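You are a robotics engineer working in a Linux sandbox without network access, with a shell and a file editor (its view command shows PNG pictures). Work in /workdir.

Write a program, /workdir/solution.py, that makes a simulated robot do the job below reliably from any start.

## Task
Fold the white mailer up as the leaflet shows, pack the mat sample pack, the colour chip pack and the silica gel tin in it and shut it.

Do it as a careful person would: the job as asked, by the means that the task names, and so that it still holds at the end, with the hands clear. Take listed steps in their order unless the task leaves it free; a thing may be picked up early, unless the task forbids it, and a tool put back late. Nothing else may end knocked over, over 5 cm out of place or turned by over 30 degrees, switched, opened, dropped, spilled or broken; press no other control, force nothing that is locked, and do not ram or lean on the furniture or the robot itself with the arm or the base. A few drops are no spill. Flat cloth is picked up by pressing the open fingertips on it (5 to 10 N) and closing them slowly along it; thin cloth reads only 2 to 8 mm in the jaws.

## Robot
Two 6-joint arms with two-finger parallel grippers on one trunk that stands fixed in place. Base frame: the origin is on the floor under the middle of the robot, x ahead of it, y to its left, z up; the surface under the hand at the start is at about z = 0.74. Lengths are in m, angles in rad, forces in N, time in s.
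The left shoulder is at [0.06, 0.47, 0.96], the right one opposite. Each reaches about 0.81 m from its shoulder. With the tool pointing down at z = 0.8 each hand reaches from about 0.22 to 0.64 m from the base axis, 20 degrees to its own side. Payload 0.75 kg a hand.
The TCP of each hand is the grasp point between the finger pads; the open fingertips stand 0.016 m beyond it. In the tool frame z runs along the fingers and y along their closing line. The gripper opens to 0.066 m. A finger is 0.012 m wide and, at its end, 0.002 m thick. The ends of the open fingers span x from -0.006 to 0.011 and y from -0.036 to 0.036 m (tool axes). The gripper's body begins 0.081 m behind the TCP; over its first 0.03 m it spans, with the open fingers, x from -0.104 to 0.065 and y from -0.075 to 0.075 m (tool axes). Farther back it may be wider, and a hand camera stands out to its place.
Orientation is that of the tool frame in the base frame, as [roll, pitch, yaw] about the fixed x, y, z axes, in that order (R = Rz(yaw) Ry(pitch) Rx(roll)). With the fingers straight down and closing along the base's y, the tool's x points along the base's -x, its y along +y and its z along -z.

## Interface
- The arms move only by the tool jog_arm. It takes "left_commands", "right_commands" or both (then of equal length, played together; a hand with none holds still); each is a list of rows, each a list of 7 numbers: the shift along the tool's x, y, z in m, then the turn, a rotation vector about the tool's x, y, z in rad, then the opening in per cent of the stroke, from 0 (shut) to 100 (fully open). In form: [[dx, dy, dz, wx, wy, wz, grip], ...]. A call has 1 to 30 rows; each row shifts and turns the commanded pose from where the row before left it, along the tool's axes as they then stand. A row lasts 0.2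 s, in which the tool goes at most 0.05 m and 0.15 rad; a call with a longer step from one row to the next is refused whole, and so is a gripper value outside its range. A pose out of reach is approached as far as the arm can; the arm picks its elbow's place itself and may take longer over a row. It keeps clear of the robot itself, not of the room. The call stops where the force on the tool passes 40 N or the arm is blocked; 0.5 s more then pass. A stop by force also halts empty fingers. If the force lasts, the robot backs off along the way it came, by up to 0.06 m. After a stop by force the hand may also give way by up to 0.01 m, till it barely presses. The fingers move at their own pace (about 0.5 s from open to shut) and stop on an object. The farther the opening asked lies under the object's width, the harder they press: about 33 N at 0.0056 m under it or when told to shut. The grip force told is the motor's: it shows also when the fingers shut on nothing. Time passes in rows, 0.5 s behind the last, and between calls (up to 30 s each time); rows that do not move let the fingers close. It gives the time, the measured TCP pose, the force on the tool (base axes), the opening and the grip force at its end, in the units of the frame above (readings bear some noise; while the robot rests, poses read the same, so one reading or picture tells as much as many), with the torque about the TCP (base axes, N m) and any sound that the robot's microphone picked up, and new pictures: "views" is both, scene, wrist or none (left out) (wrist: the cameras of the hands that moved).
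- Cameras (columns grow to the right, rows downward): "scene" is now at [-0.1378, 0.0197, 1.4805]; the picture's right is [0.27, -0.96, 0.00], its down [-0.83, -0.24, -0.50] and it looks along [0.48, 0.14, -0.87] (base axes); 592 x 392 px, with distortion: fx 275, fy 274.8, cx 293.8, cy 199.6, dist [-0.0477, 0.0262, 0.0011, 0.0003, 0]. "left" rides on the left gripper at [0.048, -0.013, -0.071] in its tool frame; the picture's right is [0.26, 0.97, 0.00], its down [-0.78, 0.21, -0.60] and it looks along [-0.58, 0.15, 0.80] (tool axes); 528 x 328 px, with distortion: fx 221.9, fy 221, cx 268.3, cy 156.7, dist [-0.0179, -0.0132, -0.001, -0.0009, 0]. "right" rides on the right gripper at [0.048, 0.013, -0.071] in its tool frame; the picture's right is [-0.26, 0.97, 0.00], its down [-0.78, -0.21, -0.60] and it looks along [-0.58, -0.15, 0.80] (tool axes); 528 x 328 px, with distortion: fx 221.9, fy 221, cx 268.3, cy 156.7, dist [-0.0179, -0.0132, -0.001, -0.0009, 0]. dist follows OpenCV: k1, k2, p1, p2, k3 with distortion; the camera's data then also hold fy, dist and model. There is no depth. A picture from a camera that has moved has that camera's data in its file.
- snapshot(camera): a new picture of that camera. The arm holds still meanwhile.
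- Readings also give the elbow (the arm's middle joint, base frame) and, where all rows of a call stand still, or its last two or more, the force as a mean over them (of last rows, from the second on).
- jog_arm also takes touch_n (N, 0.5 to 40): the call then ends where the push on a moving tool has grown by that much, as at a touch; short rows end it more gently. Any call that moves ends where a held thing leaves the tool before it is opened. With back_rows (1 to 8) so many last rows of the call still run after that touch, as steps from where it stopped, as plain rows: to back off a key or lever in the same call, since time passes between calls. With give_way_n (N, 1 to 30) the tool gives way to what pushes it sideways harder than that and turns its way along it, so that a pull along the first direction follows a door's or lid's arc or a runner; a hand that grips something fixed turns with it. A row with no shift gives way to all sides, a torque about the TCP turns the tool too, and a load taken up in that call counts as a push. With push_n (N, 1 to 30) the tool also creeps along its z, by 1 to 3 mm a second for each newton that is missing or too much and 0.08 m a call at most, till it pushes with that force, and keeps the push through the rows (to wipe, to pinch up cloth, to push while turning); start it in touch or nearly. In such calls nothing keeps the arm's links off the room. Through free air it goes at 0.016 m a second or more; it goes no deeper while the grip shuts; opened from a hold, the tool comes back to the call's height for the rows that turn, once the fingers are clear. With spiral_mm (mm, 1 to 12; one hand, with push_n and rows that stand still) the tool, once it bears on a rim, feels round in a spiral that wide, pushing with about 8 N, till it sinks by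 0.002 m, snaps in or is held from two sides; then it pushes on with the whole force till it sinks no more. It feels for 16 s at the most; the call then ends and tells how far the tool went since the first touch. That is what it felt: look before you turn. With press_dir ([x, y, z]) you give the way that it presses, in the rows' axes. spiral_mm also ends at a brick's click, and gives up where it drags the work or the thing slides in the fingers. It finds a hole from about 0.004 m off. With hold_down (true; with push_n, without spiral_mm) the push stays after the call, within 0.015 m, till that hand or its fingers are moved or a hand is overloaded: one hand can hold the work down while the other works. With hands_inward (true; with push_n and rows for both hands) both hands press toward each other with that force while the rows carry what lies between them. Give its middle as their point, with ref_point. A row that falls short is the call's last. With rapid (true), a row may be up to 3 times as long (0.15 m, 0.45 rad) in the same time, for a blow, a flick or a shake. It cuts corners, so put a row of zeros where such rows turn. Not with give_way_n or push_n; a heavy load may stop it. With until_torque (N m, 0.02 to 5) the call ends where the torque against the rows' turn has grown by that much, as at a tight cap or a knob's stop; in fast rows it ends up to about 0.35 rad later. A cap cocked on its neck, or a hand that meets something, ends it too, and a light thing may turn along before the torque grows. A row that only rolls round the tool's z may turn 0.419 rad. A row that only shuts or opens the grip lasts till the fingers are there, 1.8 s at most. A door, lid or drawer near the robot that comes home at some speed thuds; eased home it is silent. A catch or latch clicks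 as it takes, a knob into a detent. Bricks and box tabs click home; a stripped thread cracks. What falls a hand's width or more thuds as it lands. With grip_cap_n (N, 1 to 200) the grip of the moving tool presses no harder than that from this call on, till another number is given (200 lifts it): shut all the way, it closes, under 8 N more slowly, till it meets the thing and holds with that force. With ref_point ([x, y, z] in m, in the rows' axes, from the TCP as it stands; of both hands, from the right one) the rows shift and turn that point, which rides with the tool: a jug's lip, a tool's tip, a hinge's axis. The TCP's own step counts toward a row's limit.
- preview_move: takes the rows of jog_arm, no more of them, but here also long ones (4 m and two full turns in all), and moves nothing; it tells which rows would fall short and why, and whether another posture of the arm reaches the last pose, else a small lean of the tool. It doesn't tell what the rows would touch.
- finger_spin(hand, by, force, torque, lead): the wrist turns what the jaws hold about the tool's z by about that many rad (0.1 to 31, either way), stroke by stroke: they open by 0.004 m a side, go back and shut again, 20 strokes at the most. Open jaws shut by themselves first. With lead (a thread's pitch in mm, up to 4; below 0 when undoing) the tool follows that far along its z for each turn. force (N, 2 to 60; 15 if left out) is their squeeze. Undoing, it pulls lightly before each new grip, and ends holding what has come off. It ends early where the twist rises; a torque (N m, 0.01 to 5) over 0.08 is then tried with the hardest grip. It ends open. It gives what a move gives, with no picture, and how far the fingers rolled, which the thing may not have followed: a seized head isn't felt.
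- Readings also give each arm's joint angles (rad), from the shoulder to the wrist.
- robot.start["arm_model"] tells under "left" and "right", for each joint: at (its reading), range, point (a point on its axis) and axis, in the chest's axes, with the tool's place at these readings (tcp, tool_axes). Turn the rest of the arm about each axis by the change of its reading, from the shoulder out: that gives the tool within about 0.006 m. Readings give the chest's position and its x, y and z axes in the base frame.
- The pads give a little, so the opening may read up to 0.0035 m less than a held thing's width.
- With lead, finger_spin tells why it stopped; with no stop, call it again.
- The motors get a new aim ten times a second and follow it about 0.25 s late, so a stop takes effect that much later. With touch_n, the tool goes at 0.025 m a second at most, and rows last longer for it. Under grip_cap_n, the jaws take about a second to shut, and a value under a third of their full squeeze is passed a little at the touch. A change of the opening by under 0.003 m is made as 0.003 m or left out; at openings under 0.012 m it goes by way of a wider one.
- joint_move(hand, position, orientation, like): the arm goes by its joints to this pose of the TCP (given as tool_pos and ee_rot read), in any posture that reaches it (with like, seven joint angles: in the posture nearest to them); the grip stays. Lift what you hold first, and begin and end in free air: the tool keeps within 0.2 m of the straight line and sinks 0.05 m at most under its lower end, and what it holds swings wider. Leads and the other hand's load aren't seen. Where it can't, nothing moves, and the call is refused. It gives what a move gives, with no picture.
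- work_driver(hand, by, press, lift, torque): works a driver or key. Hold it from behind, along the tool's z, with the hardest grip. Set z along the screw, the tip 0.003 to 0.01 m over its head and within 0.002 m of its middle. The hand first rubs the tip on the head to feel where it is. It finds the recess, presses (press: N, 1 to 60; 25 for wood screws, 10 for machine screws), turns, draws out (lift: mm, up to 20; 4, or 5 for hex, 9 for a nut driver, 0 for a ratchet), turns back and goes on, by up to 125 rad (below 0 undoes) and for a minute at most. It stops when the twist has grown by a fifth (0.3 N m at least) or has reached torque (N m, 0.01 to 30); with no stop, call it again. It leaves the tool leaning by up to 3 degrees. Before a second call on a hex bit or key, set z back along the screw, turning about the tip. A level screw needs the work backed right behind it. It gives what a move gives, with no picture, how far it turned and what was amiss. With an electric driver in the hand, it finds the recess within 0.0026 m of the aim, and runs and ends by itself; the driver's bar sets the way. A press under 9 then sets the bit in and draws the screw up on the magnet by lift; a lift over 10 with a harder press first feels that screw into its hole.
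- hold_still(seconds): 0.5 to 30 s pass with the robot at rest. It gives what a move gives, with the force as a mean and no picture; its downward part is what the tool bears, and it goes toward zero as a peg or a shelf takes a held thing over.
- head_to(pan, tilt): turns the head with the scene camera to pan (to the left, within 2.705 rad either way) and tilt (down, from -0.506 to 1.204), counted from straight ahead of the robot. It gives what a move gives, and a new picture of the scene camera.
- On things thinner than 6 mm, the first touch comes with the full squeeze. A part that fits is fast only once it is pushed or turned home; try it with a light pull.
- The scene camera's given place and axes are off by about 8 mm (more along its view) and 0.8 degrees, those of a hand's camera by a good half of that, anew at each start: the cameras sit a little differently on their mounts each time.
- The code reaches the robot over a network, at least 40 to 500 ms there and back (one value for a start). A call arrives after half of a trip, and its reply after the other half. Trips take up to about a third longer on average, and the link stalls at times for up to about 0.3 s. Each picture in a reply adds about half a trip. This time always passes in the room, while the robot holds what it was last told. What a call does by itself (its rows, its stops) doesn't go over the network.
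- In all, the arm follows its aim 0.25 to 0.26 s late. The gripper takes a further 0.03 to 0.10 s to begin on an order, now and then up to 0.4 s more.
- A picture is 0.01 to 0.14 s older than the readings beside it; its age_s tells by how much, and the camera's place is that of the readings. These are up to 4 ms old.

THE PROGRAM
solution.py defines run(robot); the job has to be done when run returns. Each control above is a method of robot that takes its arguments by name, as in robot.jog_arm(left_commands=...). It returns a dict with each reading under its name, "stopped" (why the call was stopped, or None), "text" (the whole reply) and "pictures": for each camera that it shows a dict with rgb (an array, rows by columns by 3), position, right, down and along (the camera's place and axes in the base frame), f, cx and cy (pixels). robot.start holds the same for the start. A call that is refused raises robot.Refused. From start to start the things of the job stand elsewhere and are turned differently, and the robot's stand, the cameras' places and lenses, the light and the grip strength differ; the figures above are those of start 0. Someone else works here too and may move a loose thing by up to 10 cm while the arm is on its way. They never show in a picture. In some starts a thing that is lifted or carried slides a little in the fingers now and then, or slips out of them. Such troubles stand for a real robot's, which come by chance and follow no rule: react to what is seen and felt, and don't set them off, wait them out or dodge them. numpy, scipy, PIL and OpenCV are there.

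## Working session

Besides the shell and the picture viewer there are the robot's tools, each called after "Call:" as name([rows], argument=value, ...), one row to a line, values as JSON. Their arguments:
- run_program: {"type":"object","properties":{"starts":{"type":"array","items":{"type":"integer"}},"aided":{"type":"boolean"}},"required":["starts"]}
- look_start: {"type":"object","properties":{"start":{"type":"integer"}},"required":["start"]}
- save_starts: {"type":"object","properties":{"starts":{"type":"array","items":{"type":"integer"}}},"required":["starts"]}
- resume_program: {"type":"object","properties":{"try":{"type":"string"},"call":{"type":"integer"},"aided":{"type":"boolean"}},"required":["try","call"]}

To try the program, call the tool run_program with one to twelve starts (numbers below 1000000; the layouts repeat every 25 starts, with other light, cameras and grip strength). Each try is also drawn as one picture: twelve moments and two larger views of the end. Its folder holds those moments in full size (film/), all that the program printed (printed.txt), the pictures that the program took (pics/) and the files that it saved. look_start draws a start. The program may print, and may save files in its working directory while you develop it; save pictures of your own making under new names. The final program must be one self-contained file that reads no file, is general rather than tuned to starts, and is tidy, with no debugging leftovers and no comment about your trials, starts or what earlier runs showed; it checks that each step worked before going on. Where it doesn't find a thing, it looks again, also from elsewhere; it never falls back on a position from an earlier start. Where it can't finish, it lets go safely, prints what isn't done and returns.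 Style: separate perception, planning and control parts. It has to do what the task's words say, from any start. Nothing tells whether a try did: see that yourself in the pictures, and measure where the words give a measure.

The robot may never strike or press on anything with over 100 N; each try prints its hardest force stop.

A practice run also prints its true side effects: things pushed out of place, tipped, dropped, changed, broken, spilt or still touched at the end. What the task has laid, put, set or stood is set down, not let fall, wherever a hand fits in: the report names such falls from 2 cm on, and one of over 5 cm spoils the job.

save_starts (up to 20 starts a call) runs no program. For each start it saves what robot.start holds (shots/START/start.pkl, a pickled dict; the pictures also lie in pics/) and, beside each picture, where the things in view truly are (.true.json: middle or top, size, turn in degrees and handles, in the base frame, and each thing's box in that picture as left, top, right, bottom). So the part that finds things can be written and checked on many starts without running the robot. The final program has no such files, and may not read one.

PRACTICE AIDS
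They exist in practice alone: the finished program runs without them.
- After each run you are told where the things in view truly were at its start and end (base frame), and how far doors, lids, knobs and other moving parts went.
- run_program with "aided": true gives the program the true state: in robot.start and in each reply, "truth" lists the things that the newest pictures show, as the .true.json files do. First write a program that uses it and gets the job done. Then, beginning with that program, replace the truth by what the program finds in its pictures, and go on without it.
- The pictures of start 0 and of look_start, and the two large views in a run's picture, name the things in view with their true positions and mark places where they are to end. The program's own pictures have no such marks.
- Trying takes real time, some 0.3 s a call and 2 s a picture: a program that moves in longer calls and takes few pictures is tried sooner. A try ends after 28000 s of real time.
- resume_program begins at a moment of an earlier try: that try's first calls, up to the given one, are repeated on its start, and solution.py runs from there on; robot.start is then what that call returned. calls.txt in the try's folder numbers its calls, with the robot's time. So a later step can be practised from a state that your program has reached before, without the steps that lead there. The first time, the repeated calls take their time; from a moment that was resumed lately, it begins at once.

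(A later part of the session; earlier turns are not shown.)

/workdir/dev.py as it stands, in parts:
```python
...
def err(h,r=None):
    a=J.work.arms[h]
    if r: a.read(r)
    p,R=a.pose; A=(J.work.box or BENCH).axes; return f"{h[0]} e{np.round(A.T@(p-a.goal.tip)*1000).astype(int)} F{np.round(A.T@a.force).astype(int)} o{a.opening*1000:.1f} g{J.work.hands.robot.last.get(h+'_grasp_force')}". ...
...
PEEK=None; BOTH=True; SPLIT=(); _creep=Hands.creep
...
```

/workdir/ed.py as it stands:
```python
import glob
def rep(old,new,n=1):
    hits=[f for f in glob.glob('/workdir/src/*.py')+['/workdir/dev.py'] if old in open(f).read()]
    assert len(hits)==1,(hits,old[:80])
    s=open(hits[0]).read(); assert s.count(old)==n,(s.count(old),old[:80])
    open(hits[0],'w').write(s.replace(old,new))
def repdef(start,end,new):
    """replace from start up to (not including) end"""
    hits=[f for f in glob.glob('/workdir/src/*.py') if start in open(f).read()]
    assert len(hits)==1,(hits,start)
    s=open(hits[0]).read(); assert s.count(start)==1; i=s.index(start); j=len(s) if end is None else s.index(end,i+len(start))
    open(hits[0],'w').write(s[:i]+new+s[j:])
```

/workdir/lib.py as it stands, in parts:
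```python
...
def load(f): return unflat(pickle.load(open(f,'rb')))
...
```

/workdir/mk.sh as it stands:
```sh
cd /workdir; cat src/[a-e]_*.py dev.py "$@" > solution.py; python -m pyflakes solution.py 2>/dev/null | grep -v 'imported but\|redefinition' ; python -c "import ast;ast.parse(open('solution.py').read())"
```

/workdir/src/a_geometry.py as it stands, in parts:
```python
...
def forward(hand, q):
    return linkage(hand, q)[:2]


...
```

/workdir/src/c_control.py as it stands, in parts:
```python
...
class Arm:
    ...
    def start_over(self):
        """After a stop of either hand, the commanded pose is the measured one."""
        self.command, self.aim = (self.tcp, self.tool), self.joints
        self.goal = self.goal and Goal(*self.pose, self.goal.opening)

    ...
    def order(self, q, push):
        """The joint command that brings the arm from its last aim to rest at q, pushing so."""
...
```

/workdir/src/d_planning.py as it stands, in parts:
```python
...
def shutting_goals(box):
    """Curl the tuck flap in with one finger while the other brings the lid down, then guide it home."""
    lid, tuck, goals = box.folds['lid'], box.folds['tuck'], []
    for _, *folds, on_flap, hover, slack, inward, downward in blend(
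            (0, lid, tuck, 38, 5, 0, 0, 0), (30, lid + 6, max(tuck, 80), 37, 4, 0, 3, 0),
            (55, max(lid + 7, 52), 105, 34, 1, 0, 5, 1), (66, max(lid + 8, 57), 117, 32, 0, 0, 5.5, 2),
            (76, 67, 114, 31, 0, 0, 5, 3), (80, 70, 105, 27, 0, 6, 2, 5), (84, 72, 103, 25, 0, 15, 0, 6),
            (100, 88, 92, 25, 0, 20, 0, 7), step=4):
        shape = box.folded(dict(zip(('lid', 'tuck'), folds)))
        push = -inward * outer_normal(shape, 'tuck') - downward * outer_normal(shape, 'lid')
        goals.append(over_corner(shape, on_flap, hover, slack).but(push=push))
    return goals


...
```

```bash
cd /workdir; d=$(ls -d runs/* | tail -1); cat $d/log.txt | cut -c1-150 | tail -24; python - $d <<'E'
import pickle,sys,numpy as np
np.set_printoptions(precision=1,suppress=True,linewidth=200)
E=pickle.load(open(sys.argv[1]+'/err.pkl','rb'))
for h in ('left','right'):
    X=[(n,e) for n,hh,e in E if hh==h]
    for n,e in X[::(8 if h=='left' else 3)]: print(h,n,e)
E
```

```text
1013 bend tuck flap 42s:  [424,3,-87,t0] B=90 F=90 lid=36 tuck=53 w+=87 w-=87 | d(-2,1,-0)  504/887 pk22,6
   ! 1072 stopped in row 2 (right hand): the held thing left the tool; the commanded pose is now the measured one
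stop left [18.2 -1.1 24.  -2.1 -2.5  1.7 13.9 -0.3 16.3 -2.   1.   4.8]
stop right [-2.9  7.4 11.4  1.4 -0.3  0.5 -5.9  3.5 -2.  -2.  -2.5  1.9]
1041 shut lid 74s:  [425,2,-86,t0] B=91 F=90 lid=51 tuck=74 w+=88 w-=88 | d(-3,2,-0)  461/717 pk22,9
stop before shut the lid 1097
calls 1097 time 116 cpu 10
left 1014 [ 0.4  0.   3.9 -0.4 -0.3 -0.2 -2.4  4.1 -7.4 -1.5  2.3  0. ]
left 1022 [ 5.2 -2.2  9.  -0.6 -0.8  0.4 14.6 -0.2 16.7  0.4  3.1 21.3]
left 1031 [ 2.3 -1.3  0.9 -0.2 -0.   0.2  0.8 -1.5 -2.3  2.2 -1.1  0.2]
left 1043 [ 2.6 -0.8  0.7 -0.   0.  -0.   1.6 -0.3 -2.5  3.1 -0.5  0.1]
left 1051 [ 3.7 -2.8  8.5 -1.  -0.8  0.3 14.  -0.6 16.5  2.4  2.2 20.8]
left 1059 [ 3.6 -2.7  8.3 -1.  -0.8  0.3 13.9 -0.5 16.4  1.7  2.5 20.9]
left 1067 [ 7.1 -0.3  8.7 -0.8 -1.1  0.6 13.9 -0.4 16.3 -0.9  2.8 21.3]
left 1075 [ 9.2 -4.1 16.4 -1.4 -2.   0.1 14.8 -0.4 16.4  1.5  1.7 11.6]
left 1083 [ 9.7 -3.3 16.1 -1.2 -2.1  0.  14.7 -0.4 16.3  1.5  1.  11.4]
left 1094 [  0.5   2.3  -6.2   0.6   0.7   0.6  -3.1   4.5 -17.4  -0.2  -0.4  -2.3]
right 1014 [ 2.2  0.8 -0.1  0.1 -0.2 -0.   1.2  0.1 -3.   2.8  0.3  1.1]
right 1017 [ 1.3 -0.4  0.7 -0.1  0.  -0.1 -0.9 -0.3 -3.1  0.   0.6  0.1]
right 1020 [ 0.1  0.6  0.1 -0.   0.2  0.  -1.4 -0.3 -3.4  1.8 -0.1  0.1]
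right 1023 [ 0.1 -1.   1.4  0.1 -0.2 -0.2 -3.  -2.5 -7.3 -2.9 -3.4  3.9]
right 1027 [ -1.9   2.   -2.9   0.2  -0.3   0.4  -0.7  -1.9 -14.7   2.9   1.6  -3.2]
right 1030 [  0.5   2.1  -1.9   0.1   0.2   0.1  -1.4   0.2 -12.8   1.5   1.3  -3.9]
right 1034 [  0.9   0.8  -1.6   0.    0.2  -0.   -1.5  -0.5 -11.9   1.    1.2  -2.9]
right 1038 [ 0.3 -0.2  4.4  0.4 -0.4 -0.1 -3.3 -3.8 -7.6 -2.  -1.9 -0.8]
right 1043 [ 1.6 -0.   0.5 -0.1 -0.  -0.  -0.2  0.3 -2.9  1.3  1.1  0.4]
right 1046 [ 1.   0.5  0.3 -0.  -0.   0.1 -0.7  0.1 -3.2  1.2  0.3  0.3]
right 1049 [ 2.6 -1.4  9.9  0.9 -0.9 -0.6 -1.8 -3.  -9.8 -5.4 -5.3 -1.4]
right 1052 [  6.8  -1.7   9.5   0.8  -0.9  -0.7  -3.1  -1.  -10.1  -6.6  -5.   -0.9]
right 1055 [ -3.1   0.4  -8.6  -0.8   1.3   0.5   0.4  -3.3 -21.7   6.5   6.2   0.9]
right 1058 [ -1.   -0.8  -6.2  -0.7   0.7   0.2  -2.1  -2.4 -19.7   3.9   5.    0.5]
right 1061 [ -4.6   2.   -5.3  -0.5   1.1   0.4  -3.6  -1.2 -17.2   3.8   3.8   1.9]
right 1064 [ -0.3  -0.7  -5.2  -0.6   0.9   0.   -5.4   0.  -16.5   1.3   3.6   2.4]
right 1067 [  0.9  -1.6  -4.2  -0.6   0.7   0.   -6.9   0.8 -15.6   0.6   4.4   1.8]
right 1070 [  0.8   0.4  -3.9  -0.3   0.3  -0.1  -6.3   1.6 -15.7   0.2   3.6   1.3]
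right 1073 [ 3.6  4.4 15.3  1.6 -0.9 -0.1  0.1  0.1  0.1 -1.9 -2.3  0.4]
right 1076 [ 5.3  6.  21.6  2.2 -1.1 -0.4  1.5  4.1 10.4 -2.  -1.6  3.4]
right 1079 [ 3.4  5.6 17.8  1.9 -1.3  0.1  6.8 -3.1  5.5 -1.5 -5.6  4. ]
right 1082 [ 8.8  5.2 20.   1.7 -1.2 -0.6  7.4  1.8 10.5 -0.7 -0.8  4.5]
right 1086 [  0.6   1.2   5.2   0.9  -0.4   0.2  -1.9  -3.  -12.8   0.1   0.   -3. ]
right 1089 [  0.7   1.   -4.2  -0.4   0.1  -0.1  -0.1  -1.  -13.7   3.6   3.1  -1.3]
right 1094 [-1.1  1.4  4.2  0.5 -0.3  0.6 -2.1 -3.3 -6.9 -0.7 -2.2  0.4]
```

```bash
cd /workdir; d=$(ls -d runs/* | tail -1); python - $d <<'E'
import pickle,sys,numpy as np
np.set_printoptions(precision=1,suppress=True,linewidth=200)
E=pickle.load(open(sys.argv[1]+'/err.pkl','rb'))
for n,h,e in E:
    if 1069<=n<=1086 and (h=='right' or n<1076): print(h,n,e[6:])
E
grep -n "" $d/calls.txt | sed -n '1p;56,64p'
```

```text
left 1069 [13.9 -0.4 16.3  0.   3.3 19.3]
right 1069 [ -6.    1.3 -15.2  -0.3   3.4   2.3]
left 1070 [13.9 -0.4 16.3  0.4  3.1 19.5]
right 1070 [ -6.3   1.6 -15.7   0.2   3.6   1.3]
left 1071 [13.9 -0.4 16.2 -0.1  4.1 18.7]
right 1071 [-6.1  2.6 -8.6 -1.8  1.5  1.9]
left 1072 [13.9 -0.3 16.3 -2.   1.   4.8]
right 1072 [-5.9  3.5 -2.  -2.  -2.5  1.9]
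left 1073 [14.9 -0.7 16.6  3.6  0.7 12. ]
right 1073 [ 0.1  0.1  0.1 -1.9 -2.3  0.4]
left 1074 [14.9 -0.4 16.4  2.4  0.1 11.7]
right 1074 [-7.   6.4 -0.7 -2.3  1.5  2.4]
left 1075 [14.8 -0.4 16.4  1.5  1.7 11.6]
right 1075 [-0.7  4.   5.7 -0.4  1.3  2. ]
right 1076 [ 1.5  4.1 10.4 -2.  -1.6  3.4]
right 1077 [ 2.3  4.5 11.6 -1.   0.   4.5]
right 1078 [ 0.3 -2.5 -5.4 -0.3 -1.5  1.1]
right 1079 [ 6.8 -3.1  5.5 -1.5 -5.6  4. ]
right 1080 [10.  -1.5  9.7  0.4 -1.4  4.1]
right 1081 [ 8.2  0.2 10.3  0.6  0.3  3.9]
right 1082 [ 7.4  1.8 10.5 -0.7 -0.8  4.5]
right 1083 [ 5.2  3.4 10.1 -1.7 -0.9  3.8]
right 1084 [-3.6  0.5 -5.  -1.3 -1.1  1.1]
right 1086 [ -1.9  -3.  -12.8   0.1   0.   -3. ]
1:1 1.5 s joint_move
56:56 113.3 s snapshot
57:57 117.5 s joint_move
58:58 117.9 s snapshot
59:59 121.6 s joint_move
60:60 124.0 s joint_move
61:61 126.1 s jog_arm
62:62 126.5 s snapshot
63:63 131.9 s joint_move
64:64 132.3 s snapshot
```

```bash
cd /workdir; python - <<'E'
from ed import *
rep('''        """After a stop of either hand, the commanded pose is the measured one."""
        self.command, self.aim = (self.tcp, self.tool), self.joints
''','''        """After a stop of either hand, the motors hold the arm where it is, and it no longer pushes."""
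        self.aim, self.drag, self.effort = self.joints, np.zeros(6), np.zeros(6)
        self.command = forward(self.hand, self.order(self.joints, np.zeros(3)))
''')
rep('''(30, lid + 6, max(tuck, 80), 37, 4, 0, 3, 0),
            (55, max(lid + 7, 52), 105, 34, 1, 0, 5, 1), (66, max(lid + 8, 57), 117, 32, 0, 0, 5.5, 2),
''','''(30, min(lid + 6, 48), max(tuck, 80), 37, 4, 0, 3, 0),
            (55, 52, 105, 34, 1, 0, 5, 1), (66, 57, 117, 32, 0, 0, 5.5, 2),
''')
E
cat > exp.py <<'E'
STEPS=1; RESUME=[('124_start115',1042),('124_start115',1100),('124_start115',1154),('124_start118',1089)]
TRACE=('shut',); SPLIT=('shut_lid',); PEEK='scene'; ONLY=('lid','tuck','front'); BOTH=True
E
sh mk.sh exp.py
```

```text
(no output)
```

Call:
resume_program(try="124_start115", call=1042, aided=true)

```text
start 115: the program ran to its end; ended at 2202 s after 55 calls; force stops 0; side effects: none; picture: runs/130_start115/film.png
truly, at the start (base frame, m): white mailer middle [0.388, 0.041, 0.741], turned -66.0 degrees; mat sample pack middle [0.534, -0.23, 0.748], turned -137.0 degrees; white mailer inside top [0.392, 0.043, 0.743], turned -66.0 degrees; colour chip pack middle [0.456, 0.432, 0.748], turned 26.0 degrees; silica gel tin middle [0.631, 0.436, 0.748], turned 129.0 degrees; white mailer front wall middle [0.313, 0.008, 0.741], turned to -0.0 degrees (shut 90.0, open 0.0); white mailer right front ear middle [0.362, -0.1, 0.741], turned to -0.0 degrees (shut 90.0, open 0.0); white mailer right outer wall middle [0.441, -0.076, 0.741], turned to -0.0 degrees (shut 90.0, open 0.0); white mailer right wall top middle [0.455, -0.107, 0.741], turned to 0.0 degrees (shut 90.0, open 0.0); white mailer left inner wall middle [0.308, 0.221, 0.741], turned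 to 0.0 degrees (shut 90.0, open 0.0); white mailer left front ear middle [0.266, 0.116, 0.741], turned to -0.0 degrees (shut 90.0, open 0.0); white mailer left back ear middle [0.415, 0.183, 0.741], turned to 0.0 degrees (shut 90.0, open 0.0); white mailer left wall top middle [0.322, 0.19, 0.741], turned to 0.0 degrees (shut 90.0, open 0.0); white mailer right inner wall middle [0.469, -0.138, 0.741], turned to 0.0 degrees (shut 90.0, open 0.0); white mailer left lid wing middle [0.494, 0.209, 0.741], turned to 0.0 degrees (shut 90.0, open 0.0); white mailer left outer wall middle [0.336, 0.159, 0.741], turned to -0.0 degrees (shut 90.0, open 0.0)
truly, at the end (base frame, m): white mailer middle [0.424, 0.001, 0.741], turned -87.0 degrees; white mailer left wall top middle [0.419, 0.096, 0.802], turned to 91.2 degrees (shut 90.0, open 0.0); white mailer right wall top middle [0.429, -0.094, 0.802], turned to 91.1 degrees (shut 90.0, open 0.0); white mailer right front ear middle [0.4, -0.096, 0.771], turned to 89.4 degrees (shut 90.0, open 0.0); white mailer tuck flap middle [0.374, -0.002, 0.78], turned to 93.1 degrees (shut 90.0, open 0.0); white mailer left lid wing middle [0.418, 0.088, 0.782], turned to 88.8 degrees (shut 90.0, open 0.0); white mailer right lid wing middle [0.428, -0.086, 0.782], turned to 88.9 degrees (shut 90.0, open 0.0); white mailer front wall middle [0.371, -0.002, 0.772], turned to 89.3 degrees (shut 90.0, open 0.0); white mailer left outer wall middle [0.418, 0.099, 0.772], turned to 89.5 degrees (shut 90.0, open 0.0); white mailer lid middle [0.424, 0.001, 0.805], turned to 86.4 degrees (shut 90.0, open 0.0); white mailer right outer wall middle [0.43, -0.097, 0.772], turned to 89.5 degrees (shut 90.0, open 0.0); white mailer back wall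 middle [0.476, 0.004, 0.772], turned to 91.2 degrees (shut 90.0, open 0.0)
truly, parts that move: white mailer front wall turns from 90 (shut) to 0 (open) degrees: -0 at the start, -0 to 89.6 on the way, 89.3 at the end; white mailer right front ear turns from 90 (shut) to 0 (open) degrees: -0 at the start, -0 to 89.5 on the way, 89.4 at the end; white mailer right outer wall turns from 90 (shut) to 0 (open) degrees: -0 at the start, -0 to 89.5 on the way, 89.5 at the end; white mailer right wall top turns from 90 (shut) to 0 (open) degrees: 0 at the start, 0 to 91.2 on the way, 91.1 at the end; white mailer left inner wall turns from 90 (shut) to 0 (open) degrees: 0 at the start, 0 to 88.2 on the way, 88.2 at the end; white mailer left front ear turns from 90 (shut) to 0 (open) degrees: -0 at the start, -0 to -0 on the way, -0 at the end; white mailer left back ear turns from 90 (shut) to 0 (open) degrees: 0 at the start, 0 to 0 on the way, 0 at the end; white mailer left wall top turns from 90 (shut) to 0 (open) degrees: 0 at the start, 0 to 91.3 on the way, 91.2 at the end
```

Call:
resume_program(try="124_start115", call=1154, aided=true)

```text
start 115: the program ran to its end; ended at 2413 s after 52 calls; force stops 0; side effects: none; picture: runs/131_start115/film.png
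truly, at the start (base frame, m): white mailer middle [0.388, 0.041, 0.741], turned -66.0 degrees; mat sample pack middle [0.534, -0.23, 0.748], turned -137.0 degrees; white mailer inside top [0.392, 0.043, 0.743], turned -66.0 degrees; colour chip pack middle [0.456, 0.432, 0.748], turned 26.0 degrees; silica gel tin middle [0.631, 0.436, 0.748], turned 129.0 degrees; white mailer front wall middle [0.313, 0.008, 0.741], turned to -0.0 degrees (shut 90.0, open 0.0); white mailer right front ear middle [0.362, -0.1, 0.741], turned to -0.0 degrees (shut 90.0, open 0.0); white mailer right outer wall middle [0.441, -0.076, 0.741], turned to -0.0 degrees (shut 90.0, open 0.0); white mailer right wall top middle [0.455, -0.107, 0.741], turned to 0.0 degrees (shut 90.0, open 0.0); white mailer left inner wall middle [0.308, 0.221, 0.741], turned to 0.0 degrees (shut 90.0, open 0.0); white mailer left front ear middle [0.266, 0.116, 0.741], turned to -0.0 degrees (shut 90.0, open 0.0); white mailer left back ear middle [0.415, 0.183, 0.741], turned to 0.0 degrees (shut 90.0, open 0.0); white mailer left wall top middle [0.322, 0.19, 0.741], turned to 0.0 degrees (shut 90.0, open 0.0); white mailer right inner wall middle [0.469, -0.138, 0.741], turned to 0.0 degrees (shut 90.0, open 0.0); white mailer left lid wing middle [0.494, 0.209, 0.741], turned to 0.0 degrees (shut 90.0, open 0.0); white mailer left outer wall middle [0.336, 0.159, 0.741], turned to -0.0 degrees (shut 90.0, open 0.0)
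truly, at the end (base frame, m): mat sample pack middle [0.444, -0.004, 0.751], turned 103.0 degrees; colour chip pack middle [0.445, -0.003, 0.767], turned 104.0 degrees; white mailer tuck flap middle [0.382, -0.018, 0.83], turned to 59.7 degrees (shut 90.0, open 0.0); white mailer left lid wing middle [0.419, 0.081, 0.804], turned to 88.4 degrees (shut 90.0, open 0.0); white mailer left wall top middle [0.421, 0.089, 0.802], turned to 91.0 degrees (shut 90.0, open 0.0); white mailer front wall middle [0.392, -0.015, 0.772], turned to 90.8 degrees (shut 90.0, open 0.0); white mailer right lid wing middle [0.458, -0.09, 0.804], turned to 88.4 degrees (shut 90.0, open 0.0); white mailer left outer wall middle [0.421, 0.093, 0.772], turned to 89.6 degrees (shut 90.0, open 0.0); white mailer lid middle [0.448, -0.002, 0.824], turned to 63.6 degrees (shut 90.0, open 0.0); white mailer right wall top middle [0.465, -0.096, 0.802], turned to 90.9 degrees (shut 90.0, open 0.0); white mailer right inner wall middle [0.464, -0.092, 0.772], turned to 88.4 degrees (shut 90.0, open 0.0); white mailer right outer wall middle [0.465, -0.099, 0.772], turned to 89.5 degrees (shut 90.0, open 0.0)
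truly, parts that move: white mailer front wall turns from 90 (shut) to 0 (open) degrees: -0 at the start, -0 to 91.3 on the way, 90.8 at the end; white mailer right front ear turns from 90 (shut) to 0 (open) degrees: -0 at the start, -0 to 89.5 on the way, 89.5 at the end; white mailer right outer wall turns from 90 (shut) to 0 (open) degrees: -0 at the start, -0 to 89.6 on the way, 89.5 at the end; white mailer right wall top turns from 90 (shut) to 0 (open) degrees: 0 at the start, 0 to 91.2 on the way, 90.9 at the end; white mailer left inner wall turns from 90 (shut) to 0 (open) degrees: 0 at the start, 0 to 88.4 on the way, 88.4 at the end; white mailer left front ear turns from 90 (shut) to 0 (open) degrees: -0 at the start, -0 to -0 on the way, -0 at the end; white mailer left back ear turns from 90 (shut) to 0 (open) degrees: 0 at the start, 0 to 0 on the way, 0 at the end; white mailer left wall top turns from 90 (shut) to 0 (open) degrees: 0 at the start, 0 to 91.3 on the way, 91 at the end
```

```bash
cd /workdir; for d in $(ls -d runs/* | tail -2); do cat $d/log.txt | sed -E 's/ g[0-9.]+//g; s/l e\[[^]]*\] (F\[[^]]*\]) o[0-9.]+/l \1/; s/^ +- //' | cut -c1-130 | awk 'NR>12 || NR%3==1'; done
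```

```text
1057 [ 10 -18 137] r e[1 1 3] F[-7 7 0] o60.0 l F[-3 0 20] [424,2,-87,t0] F=90 lid=34 tuck=59
1060 [ 10 -21 131] r e[1 0 2] F[-6 5 0] o57.1 l F[-2 1 19] [424,2,-87,t0] F=90 lid=37 tuck=67
1063 [ 10 -22 125] r e[1 1 3] F[-5 3 1] o54.4 l F[-2 0 19] [424,2,-87,t0] F=90 lid=39 tuck=77
1066 [ 10 -24 117] r e[1 2 3] F[-4 2 2] o49.2 l F[-3 1 19] [424,2,-87,t0] F=90 lid=42 tuck=89
1069 [ 10 -26 109] r e[2 3 4] F[-4 1 2] o43.8 l F[-2 1 19] [424,2,-87,t0] F=90 lid=45 tuck=100
1070 [ 10 -26 107] r e[2 5 5] F[-3 0 2] o41.4 l F[-2 1 20] [424,2,-87,t0] F=90 lid=45 tuck=105
1071 [ 10 -26 104] r e[2 6 6] F[-3 0 3] o38.9 l F[0 3 18] [424,2,-87,t0] F=90 lid=45 tuck=111
1072 [ 10 -26 102] r e[2 6 6] F[-5 0 1] o36.7 l F[-1 3 19] [424,2,-87,t0] F=90 lid=47 tuck=114
1073 [ 10 -26  99] r e[3 6 6] F[-3 -1 4] o34.9 l F[-1 3 19] [424,2,-87,t0] F=90 lid=49 tuck=119
1074 [ 10 -26  97] r e[3 6 7] F[1 -3 4] o31.5 l F[-1 1 19] [424,2,-87,t0] F=90 lid=50 tuck=124
1075 [ 10 -28  92] r e[3 8 8] F[-1 0 4] o31.6 l F[-1 2 19] [424,2,-87,t0] F=90 lid=52 tuck=125
1076 [ 10 -30  88] r e[3 7 7] F[2 -3 4] o31.9 l F[-1 2 18] [424,2,-87,t0] F=90 lid=55 tuck=125
1077 [ 10 -32  83] r e[3 7 8] F[1 -3 5] o32.1 l F[-1 2 18] [424,2,-87,t0] F=90 lid=58 tuck=124
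1078 [ 10 -38  81] r e[3 5 3] F[-2 1 0] o37.4 l F[-3 2 19] [424,2,-87,t0] F=90 lid=65 tuck=105
1079 [ 10 -43  80] r e[3 4 2] F[1 1 3] o46.5 l F[-2 1 19] [424,2,-87,t0] F=90 lid=67 tuck=105
1080 [ 10 -45  74] r e[2 4 3] F[1 2 5] o45.7 l F[-3 2 19] [424,2,-87,t0] F=90 lid=72 tuck=103
1081 [ 10 -47  67] r e[2 3 3] F[0 0 4] o49.3 l F[-1 1 18] [424,2,-87,t0] F=90 lid=75 tuck=102
1082 [ 10 -48  61] r e[2 4 3] F[0 2 4] o49.5 l F[-2 1 19] [424,2,-87,t0] F=90 lid=80 tuck=98
1083 [ 10 -49  55] r e[1 3 2] F[0 1 4] o52.9 l F[-2 2 18] [424,2,-87,t0] F=90 lid=84 tuck=95
1042 shut lid 66s:  [424,1,-87,t0] B=91 F=89 lid=86 tuck=93 w+=89 w-=89 | d(0,1,0) lid:91 546/989 pk21,9
stop before press the lid home 1097
calls 1097 time 66 cpu 7
1166 [ 10 -43  97] r e[0 0 0] F[4 -3 0] o58.9 l F[-1 1 20] [429,0,-85,t0] F=91 lid=63 tuck=62
1169 [ 10 -37 105] r e[1 1 -1] F[3 -4 0] o55.9 l F[-1 2 20] [429,0,-85,t0] F=91 lid=63 tuck=62
1172 [ 10 -31 112] r e[3 3 -1] F[4 -3 -1] o52.9 l F[-1 2 19] [429,0,-85,t0] F=91 lid=63 tuck=62
1175 [ 10 -28 111] r e[4 4 -2] F[-3 1 1] o50.4 l F[-2 2 18] [428,0,-85,t0] F=91 lid=64 tuck=69
1178 [ 10 -27 107] r e[4 1 -2] F[-1 -2 2] o43.3 l F[-1 3 19] [429,0,-84,t0] F=91 lid=70 tuck=78
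1179 [ 10 -27 105] r e[4 0 -2] F[0 -3 3] o41.4 l F[-2 2 18] [429,0,-84,t0] F=91 lid=72 tuck=82
1180 [ 10 -26 104] r e[5 3 -2] F[0 -1 1] o39.1 l F[-2 1 17] [433,-1,-82,t0] F=91 lid=73 tuck=82
   MOVED 1181 mat sa [429.   0. 751.  95.   0.] -> [437.  -2. 751. 100.   0.]
1181 [ 10 -26 102] r e[7 4 -2] F[0 -3 1] o36.7 l F[-2 2 18] [436,-1,-81,t0] F=91 lid=75 tuck=82
   MOVED 1182 white  [429.   0. 741. -85.   0.] -> [440.  -2. 741. -78.   0.]
1182 [ 10 -26  99] r e[6 6 0] F[0 0 1] o34.0 l F[-1 2 18] [440,-2,-78,t0] F=91 lid=76 tuck=82
1183 [ 10 -26  97] r e[7 7 0] F[4 -5 5] o34.0 l F[-1 2 17] [442,-3,-77,t0] F=91 lid=77 tuck=81
1184 [ 10 -28  92] r e[7 7 0] F[3 -5 6] o34.0 l F[-2 2 17] [443,-2,-77,t0] F=91 lid=80 tuck=77
1185 [ 10 -30  88] r e[7 7 1] F[4 -4 6] o33.9 l F[-2 1 18] [443,-2,-77,t0] F=91 lid=82 tuck=72
1186 [ 10 -32  83] r e[8 8 2] F[6 -6 8] o33.6 l F[-1 2 18] [443,-2,-77,t0] F=91 lid=84 tuck=66
1187 [ 10 -38  81] r e[4 1 -7] F[1 0 -1] o38.9 l F[-2 1 18] [443,-2,-77,t0] F=91 lid=76 tuck=67
1188 [ 10 -43  80] r e[3 -1 -3] F[3 -1 2] o46.2 l F[-3 0 18] [443,-2,-77,t0] F=91 lid=75 tuck=67
1189 [ 10 -45  74] r e[1 1 0] F[1 0 4] o46.0 l F[-3 1 18] [443,-2,-77,t0] F=91 lid=77 tuck=67
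1190 [ 10 -47  67] r e[1 1 0] F[0 2 4] o49.3 l F[-2 1 19] [443,-2,-77,t0] F=91 lid=80 tuck=67
1191 [ 10 -48  61] r e[1 2 0] F[-1 2 4] o49.3 l F[-4 0 19] [443,-2,-77,t0] F=91 lid=83 tuck=67
1192 [ 10 -49  55] r e[0 2 2] F[1 -1 7] o52.9 l F[-2 3 18] [443,-2,-77,t0] F=91 lid=85 tuck=61
1154 shut lid 57s:  [443,-3,-77,t0] B=91 F=91 lid=64 tuck=60 w+=88 w-=88 | d(-2,1,0)  483/755 pk20,12
stop before shut the lid 1206
calls 1206 time 58 cpu 6
```

```bash
cd /workdir && wc -l src/*.py dev.py exp.py && cat exp.py && ls -d [0-9]*_start* 2>/dev/null | tail -5; ls | head -60
```

```text
   303 src/a_geometry.py
   558 src/b_perception.py
   221 src/c_control.py
   539 src/d_planning.py
   927 src/e_job.py
   114 dev.py
     2 exp.py
  2664 total
STEPS=1; RESUME=[('124_start115',1042),('124_start115',1100),('124_start115',1154),('124_start118',1089)]
TRACE=('shut',); SPLIT=('shut_lid',); PEEK='scene'; ONLY=('lid','tuck','front'); BOTH=True
bounds.pkl
dev.py
dr.sh
drop.py
dry.py
ed.py
exp.py
exp2.py
exp_main.py
hand.py
inbox.py
last
layouts.pkl
lg.sh
lib.py
mc.py
mc_a.txt
mc_b.txt
mc_c.txt
mk.sh
mont.py
o1.txt
o2.txt
old
pics
runs
s2.sh
search.py
shots
sm.sh
solution.py
src
start0
stiff2.pkl
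t.py
t1.py
t10.py
t11.py
t12.py
t13.py
t14.py
t2.py
t3.py
t4.py
t5.py
t6.py
t7.py
t8.py
t9.py
v
```

```bash
cd /workdir && grep -n "^def \|^class \|^    def " src/e_job.py src/d_planning.py
```

```text
src/e_job.py:13:class Workplace:
src/e_job.py:14:    def __init__(self, robot):
src/e_job.py:24:    def obstacles(self, hand):
src/e_job.py:29:    def travel(self, hand, goal, *onward, load=0.0):
src/e_job.py:44:    def park(self, *hands):
src/e_job.py:50:    def approach(self, hand, goals, *onward, pace=0.01):
src/e_job.py:57:    def bear_down(self, force, *hands, inward=np.zeros(3)):
src/e_job.py:64:    def hold(self, hand, place, axes, force, opening=0.0):
src/e_job.py:73:    def release(self, *hands, height=0.06):
src/e_job.py:79:    def let_go(self):
src/e_job.py:94:    def look_from(self, hand, target, *outlook):
src/e_job.py:104:    def find_box(self):
src/e_job.py:115:    def calibrate(self, count):
src/e_job.py:139:    def look_over(self):
src/e_job.py:145:    def note_table(self, view):
src/e_job.py:154:    def locate(self, shapes):
src/e_job.py:161:    def survey(self, *shapes):
src/e_job.py:183:    def note_wall(self, wall):
src/e_job.py:188:    def sight(self, hand):
src/e_job.py:198:    def look_down(self, hand, target, distance, azimuth=105, elevation=100):
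src/e_job.py:202:    def pack_views(self, name):
src/e_job.py:210:    def look_at_pack(self, hand, name):
src/e_job.py:221:    def seek_pack(self, name):
src/e_job.py:236:    def stack_top(self):
src/e_job.py:240:    def look_into_box(self, hand, name):
src/e_job.py:246:    def check_packed(self, hand, name):
src/e_job.py:253:def nearer_hand(pack):
src/e_job.py:263:def surroundings(work, hand, pack):
src/e_job.py:269:def pick_up(work, hand, name, target, steepest):
src/e_job.py:293:def check_grip(arm, pack):
src/e_job.py:298:def carry(work, hand, pack, over):
src/e_job.py:309:def drag(work, name):
src/e_job.py:327:def set_aside(work, name, area):
src/e_job.py:347:def put_in(work, name):
src/e_job.py:376:def tamp(work, hand):
src/e_job.py:390:def recover(work, name):
src/e_job.py:394:    def on_table():
src/e_job.py:415:def slide(work, target):
src/e_job.py:437:def grip_wall(work, s, height):
src/e_job.py:446:def leave_wall(work, s):
src/e_job.py:453:def shift_by_wall(work, target, *sides):
src/e_job.py:468:def pinch_up(work, hand, name, place, azimuth, tilt, squeeze):
src/e_job.py:514:def reach(work, stroke):
src/e_job.py:522:def overbend(work, stroke, seconds, leave):
src/e_job.py:531:def prop_back(work):
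src/e_job.py:545:def stood_up(box, wall):
src/e_job.py:549:def raise_front(work):
src/e_job.py:563:def raise_back(work):
src/e_job.py:576:def hold_for_side(work, s):
src/e_job.py:582:def turn_ears_in(work, s, walls):
src/e_job.py:597:def square_walls(work, walls):
src/e_job.py:615:def raise_side(work, s):
src/e_job.py:625:def roll_side(work, s):
src/e_job.py:666:def swing_lid(work, held, free, seconds):
src/e_job.py:686:def turn_wings_in(work):
src/e_job.py:690:    def both(goals_at, **options):
src/e_job.py:693:    def way(s):
src/e_job.py:719:def hold_by_ridge(work):
src/e_job.py:728:def leave_ridge(work):
src/e_job.py:733:def bend_tuck(work):
src/e_job.py:753:def shut_lid(work):
src/e_job.py:767:def press_lid(work):
src/e_job.py:784:class Job:
src/e_job.py:789:    def __init__(self, robot):
src/e_job.py:793:    def steps(self):
src/e_job.py:810:    def leeway(self):
src/e_job.py:821:    def arranging(self):
src/e_job.py:836:    def folding(self):
src/e_job.py:846:    def raising(self):
src/e_job.py:857:    def locking(self):
src/e_job.py:874:    def clearing_lid(self):
src/e_job.py:879:    def packing(self):
src/e_job.py:885:    def shutting(self):
src/e_job.py:898:    def attempt(self, name, step):
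src/e_job.py:913:    def do(self):
src/e_job.py:922:def run(robot):
src/d_planning.py:7:def parked(hand):
src/d_planning.py:11:def choose_bend(hand, goals):
src/d_planning.py:25:def hand_cloud(hand, tip, axes, opening):
src/d_planning.py:32:def leaflet_cloud(bounds):
src/d_planning.py:37:class Travel:
src/d_planning.py:43:    def __init__(self, hand, opening, obstacles, load=0.0):
src/d_planning.py:49:    def clearance(self, tip, axes, floor=TABLE + 0.012):
src/d_planning.py:57:    def risk(self, start, end):
src/d_planning.py:69:    def around(self, goal, bend):
src/d_planning.py:81:    def plan(self, joints, goal, bend, detour=False):
src/d_planning.py:101:def open_air(hand):
src/d_planning.py:105:def viewpoint(hand, target, swing, elevation, roll, distance):
src/d_planning.py:120:def finger_ends(axes, opening, sides=(1, -1)):
src/d_planning.py:126:def finger_toward(axes, direction):
src/d_planning.py:131:def touching(point, normal, axes, opening=0.0, sides=(1, -1)):
src/d_planning.py:138:def pressing(point, axes, opening=0.0):
src/d_planning.py:154:def crease_torque(name):
src/d_planning.py:158:def resting(fold):
src/d_planning.py:163:def outer_normal(shape, name):
src/d_planning.py:167:def push_on(shape, name, point, crease):
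src/d_planning.py:175:def on_face(shape, name, place, axes, opening=0.0, sides=(1, -1)):
src/d_planning.py:191:def pinching(foot, outward, upright, tilt, span):
src/d_planning.py:197:def blend(*keys, step=7.0):
src/d_planning.py:204:def sided(box, s, azimuth, elevation, roll, lean=0.0):
src/d_planning.py:209:class Stroke:
src/d_planning.py:212:    def __init__(self, hand, crease, away):
src/d_planning.py:216:    def add(self, shape, name, goal, crease=None, squeeze=0.0):
src/d_planning.py:226:    def way_in(self):
src/d_planning.py:230:    def way_back(self):
src/d_planning.py:237:def stretch(keys, start, end, step=7.0):
src/d_planning.py:243:def flap_stroke(box, s, crease, name, keys, start, end, away, squeeze=0.0):
src/d_planning.py:257:def front_stroke(box, start, end, x, s=1):
src/d_planning.py:263:def back_stroke(box, start, end, s=1):
src/d_planning.py:271:def back_press(box, start):
src/d_planning.py:284:def ear_stroke(box, wall, s):
src/d_planning.py:296:def side_names(s):
src/d_planning.py:300:def raising_stroke(box, s):
src/d_planning.py:314:def rolling_stroke(box, s):
src/d_planning.py:339:def holding(shape, name, place, heading, flip, opening=0.0, tilt=0.0):
src/d_planning.py:348:def on_lid(box, fold, opening=0.0):
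src/d_planning.py:353:def on_wing(box, s, lid, wing, opening=0.0):
src/d_planning.py:358:def on_tuck(box, lid, tuck, opening=0.0):
src/d_planning.py:362:def tucked(box):
src/d_planning.py:368:def over_corner(shape, on_flap, hover, slack):
src/d_planning.py:380:def shutting_goals(box):
src/d_planning.py:396:def gripping(pack, half_turns, lean):
src/d_planning.py:402:def grip_room(travel, goal):
src/d_planning.py:410:def plan_carry(travel, pack, target, steepest):
src/d_planning.py:422:def drag_way(hand, pack, things):
src/d_planning.py:429:def plan_drag(travel, pack, way):
src/d_planning.py:443:def work_area(poses):
src/d_planning.py:449:def crowds(pack, other):
src/d_planning.py:455:def handiest(pack, hand):
src/d_planning.py:460:def parking_places(pack, hand, others, area):
src/d_planning.py:476:def leaflet_gap(mailer, bounds):
src/d_planning.py:482:def kept_back(mailer, bounds, gap=15 * MM):
src/d_planning.py:487:def bench_for(box, bounds, gap):
src/d_planning.py:494:def slide_poses(box, target, bounds):
src/d_planning.py:504:def lies_flat(box, place):
src/d_planning.py:511:def plan_slide(poses):
src/d_planning.py:513:    def takes(hand, pose, place, axes):
src/d_planning.py:537:def on_wall(box, s, height, opening=0.0):
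```

```bash
cd /workdir && sed -n 1,200p src/e_job.py
```

```text
# ======================================================================================
# The workplace: what is known of the things, and moving and looking among them
# ======================================================================================

LOCKED_SIDE = {'outer': 90.0, 'top': 91.0, 'inner': 89.0, 'front ear': 90.0, 'back ear': 90.0}
HEAD_LOOKS = ((0.0, 0.98), (0.35, 0.9), (-0.35, 0.9), (0.0, 0.7))
OUTLOOKS = ((0, 88, 0, 0.27), (-25, 62, 90, 0.24), (25, 62, -90, 0.24), (20, 60, 140, 0.25), (-20, 60, -140, 0.25),
            (-35, 72, 0, 0.26), (0, 75, 60, 0.26), (0, 75, -60, 0.26))


class Workplace:
    def __init__(self, robot):
        self.hands = Hands(robot)
        self.arms = self.hands.arms
        self.box, self.bounds = None, np.array([[0.66, -0.4], [0.66, 0.4]])
        self.packs, self.packed, self.upright, self.locked = {}, {}, set(), set()
        self.overview, self.calibrated, self.lost = None, 0, False
        self.holder = self.just_measured = self.loading = None

    # ------------------------------------------------------------------------------ moving

    def obstacles(self, hand):
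        other = self.arms[OTHER[hand]]
        return np.vstack([hand_cloud(other.hand, *other.pose, other.opening), leaflet_cloud(self.bounds)]
                         + ([self.box.cloud()] if self.box else []))

    def travel(self, hand, goal, *onward, load=0.0):
        """Bring a hand through free air to a goal, in a posture that suits the goals after it."""
        arm = self.arms[hand]
        travel, (bend, room) = Travel(hand, arm.opening, self.obstacles(hand), load), choose_bend(hand, [goal, *onward])
        if room < 0:
            raise Trouble(f'the {hand} hand does not reach all the way')
        for detour in (False, True):
            try:
                for station, station_bend in travel.plan(arm.joints, goal, bend, detour):
                    self.hands.jump(hand, station, station_bend)
                return
            except Refusal:
                if detour:
                    raise

    def park(self, *hands):
        for hand in hands or SIDE:
            arm = self.arms[hand]
            if arm.goal is None or np.linalg.norm(arm.pose[0] - parked(hand).tip) > 0.02:
                self.travel(hand, parked(hand))

    def approach(self, hand, goals, *onward, pace=0.01):
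        """Travel to the first goal, set the jaws there, and feel along the others up to the last."""
        self.travel(hand, *goals, *onward)
        self.hands.go(hand, goals[0], *goals[:-1], pace=pace)
        self.hands.settle(hand, 1.3 * MM)
        self.hands.go(hand, goals[-1], pace=0.007)

    def bear_down(self, force, *hands, inward=np.zeros(3)):
        """Press with about that force from where the fingertips come to rest."""
        self.holder = hands[0]
        for share in (0.5, 1.0):
            self.hands.move({hand: [self.arms[hand].goal.but(tip=self.arms[hand].pose[0],
                                                             push=share * (inward - UP * force))] for hand in hands})

    def hold(self, hand, place, axes, force, opening=0.0):
        """Hold the blank down with one hand's fingertips."""
        path = pressing(self.box.at([*place, CARD]), axes, opening)
        above = path[0].but(UP * 0.06)
        self.travel(hand, above, *path)
        self.hands.go(hand, above, above, path[0], pace=0.015)
        self.hands.go(hand, *path, pace=0.01)
        self.bear_down(force, hand)

    def release(self, *hands, height=0.06):
        """Ease off where the fingertips are, then lift them."""
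        eased = {hand: self.arms[hand].goal.but(tip=self.arms[hand].pose[0], push=np.zeros(3)) for hand in hands}
        self.hands.move({hand: [goal, goal.but(UP * 0.006), goal.but(UP * height)] for hand, goal in eased.items()},
                        pace=0.015)

    def let_go(self):
        """From wherever a step broke off: ease off, open the jaws and draw the hands back, the holding one last."""
        for hand in sorted(SIDE, key=lambda hand: hand == self.holder):
            arm = self.arms[hand]
            if arm.goal is None or arm.pose[0][2] > TABLE + 0.23:
                continue
            eased = Goal(*arm.pose, arm.goal.opening)
            loose = eased.but(opening=STROKE) if arm.opening > 2 * MM else eased
            back = loose.but(-0.03 * loose.axes[:, 2])
            for goal in (eased, loose, back, back.but(-0.03 * loose.axes[:, 2] + UP * 0.03)):
                with suppress(Trouble):
                    self.hands.go(hand, goal, goal, pace=0.012, grip_cap_n=200)

    # ------------------------------------------------------------------ looking at the mailer

    def look_from(self, hand, target, *outlook):
        """A hand camera's view of a target, or None if there is no room for it."""
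        goal = viewpoint(hand, target, *outlook)
        if goal is None or Travel(hand, STROKE, self.obstacles(hand)).clearance(goal.tip, goal.axes) < 0.015:
            return None
        self.travel(hand, goal)
        if self.arms[hand].opening < STROKE - 3 * MM:
            self.hands.go(hand, goal.but(opening=STROKE), goal, grip_cap_n=200)
        return self.hands.look(hand)

    def find_box(self):
        """Find the mailer from the head, in the shape that it is thought to have."""
        self.park()
        for look in HEAD_LOOKS:
            view = self.hands.look_from_head(*look)
            box, score = find_mailer(view, self.box or BENCH)
            if score > 0.5:
                self.box = Fit([view], box, doubt=(10 * MM, 0.06), widths=(4, 3, 2.5)).mailer
                return view
        raise Trouble('the mailer is not to be seen')

    def calibrate(self, count):
        """Learn the arms' errors from so many pictures a hand of the flat blank, which must lie still meanwhile."""
        calibration, known = self.hands.calibration, self.box
        self.find_box()
        before = self.box
        calibration.begin_series(known if self.calibrated else before)
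        used = Counter()
        for hand, arm in self.arms.items():
            for outlook in np.roll(OUTLOOKS, -3 * self.calibrated, 0):
                view = used[hand] < count and self.look_from(hand, calibration.blanks[-1].at([0, 50, 0]), *outlook)
                if view:
                    used[hand] += calibration.add(hand, view.picture, arm.q, arm.seat(view.picture), arm.opening)
            self.park(hand)
        view = self.find_box()
        shift, swing = self.box.away_from(before)
        if shift > 5 * MM or swing > 2 or min(used[hand] for hand in SIDE) < 2:
            calibration.drop_series()
            raise Trouble('the blank was moved, or the hand cameras do not make it out')
        self.box, self.calibrated = calibration.blanks[-1], self.calibrated + 1
        view.doubt = (20 * MM, 0.02)
        view.place = view.place + self.box.origin - before.origin
        self.overview = Fit([view], self.box, doubt=(1e-6, 1e-6), widths=(4, 3, 2.5)).views[0]
        self.note_table(self.overview)

    def look_over(self):
        """A new view from the head, whose camera's pose is known from the calibration."""
        self.park()
        self.overview = View(self.hands.look_from_head(*HEAD_LOOKS[0]).picture, *self.overview.pose(), (2 * MM, 0.003))
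        return self.overview

    def note_table(self, view):
        """Note where the packs lie and how far the table is free."""
        seen = {name: find_pack(view, name, self.box) for name in PACK_SIZES}
        bounds = far_bounds(view, self.box, [pack for pack in seen.values() if pack])
        self.bounds = np.minimum(bounds, self.bounds) if self.calibrated > 1 else bounds
        for name, pack in seen.items():
            if pack and (name not in self.packs or np.linalg.norm(pack.origin - self.packs[name].origin) > 0.02):
                self.packs[name] = pack

    def locate(self, shapes):
        """The mailer's rough pose, from the head."""
        view = self.look_over()
        reach = 0.16 if shapes[0].folds['back'] > PROPPED else None
        found = max((find_mailer(view, shape, reach, 36) for shape in shapes), key=lambda option: option[1])[0]
        return Fit([view], found, doubt=(10 * MM, 0.06), widths=(4, 3, 2.5)).mailer

    def survey(self, *shapes):
        """Measure the mailer's pose and folds; it should be near one of the given shapes."""
        fixed = {name + MARK[s]: fold for s in self.locked for name, fold in LOCKED_SIDE.items()}
        fixed |= dict([('front', 89.5), ('back', 90.5)][:len(self.locked)])
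        shapes, self.lost = [shape.folded(fixed) for shape in shapes or [self.box]], True
        for attempt in range(3):
            if attempt or self.calibrated < 2:
                found = self.locate(shapes)
                shapes = [shape.placed(found.x, found.y, found.yaw) for shape in shapes]
            if self.calibrated < 2:
                self.box, self.lost = found, False
                return
            hands = sorted(SIDE, key=lambda hand: np.linalg.norm(self.arms[hand].pose[0] - shapes[0].origin))
            views = [self.look_from(hand, shapes[0].at([-25 * SIDE[hand], 15, 30]), swing, 80, 0, 0.29)
                     for hand in hands for swing in (-29, 10)]
            views = [view for view in views if view]
            fit = views and track(views, shapes, fixed)
            if fit and fit.share > (0.45, 0.4, 0.33)[attempt]:
                self.box, self.lost = fit.mailer, False
                return
        raise Trouble('the mailer cannot be made out')

    def note_wall(self, wall):
        """Note a wall that stands upright of itself. If it is knocked back later, a nudge sets it right."""
        if self.box.folds[wall] > 85:
            self.upright.add(wall)

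    def sight(self, hand):
        """Correct the mailer's pose by a look from where a hand is."""
        loose = [name for name, fold in self.box.folds.items() if fold > 5]
        fit = Fit([self.hands.look(hand)], self.box, loose, (8 * MM, 0.05), (20, 12, 8, 5, 3, 2.5), 4.0)
        if fit.share < 0.4 or fit.mailer.away_from(self.box)[0] > 0.015:
            raise Trouble('the mailer is not where it was')
        self.box = fit.mailer

    # ------------------------------------------------------------------- looking at the packs

    def look_down(self, hand, target, distance, azimuth=105, elevation=100):
        """A view of a place on the table from the side, so that the deck does not hide it."""
        return self.look_from(hand, target, -azimuth - SIDE[hand] * bearing(hand, target), elevation, 0, distance)
```

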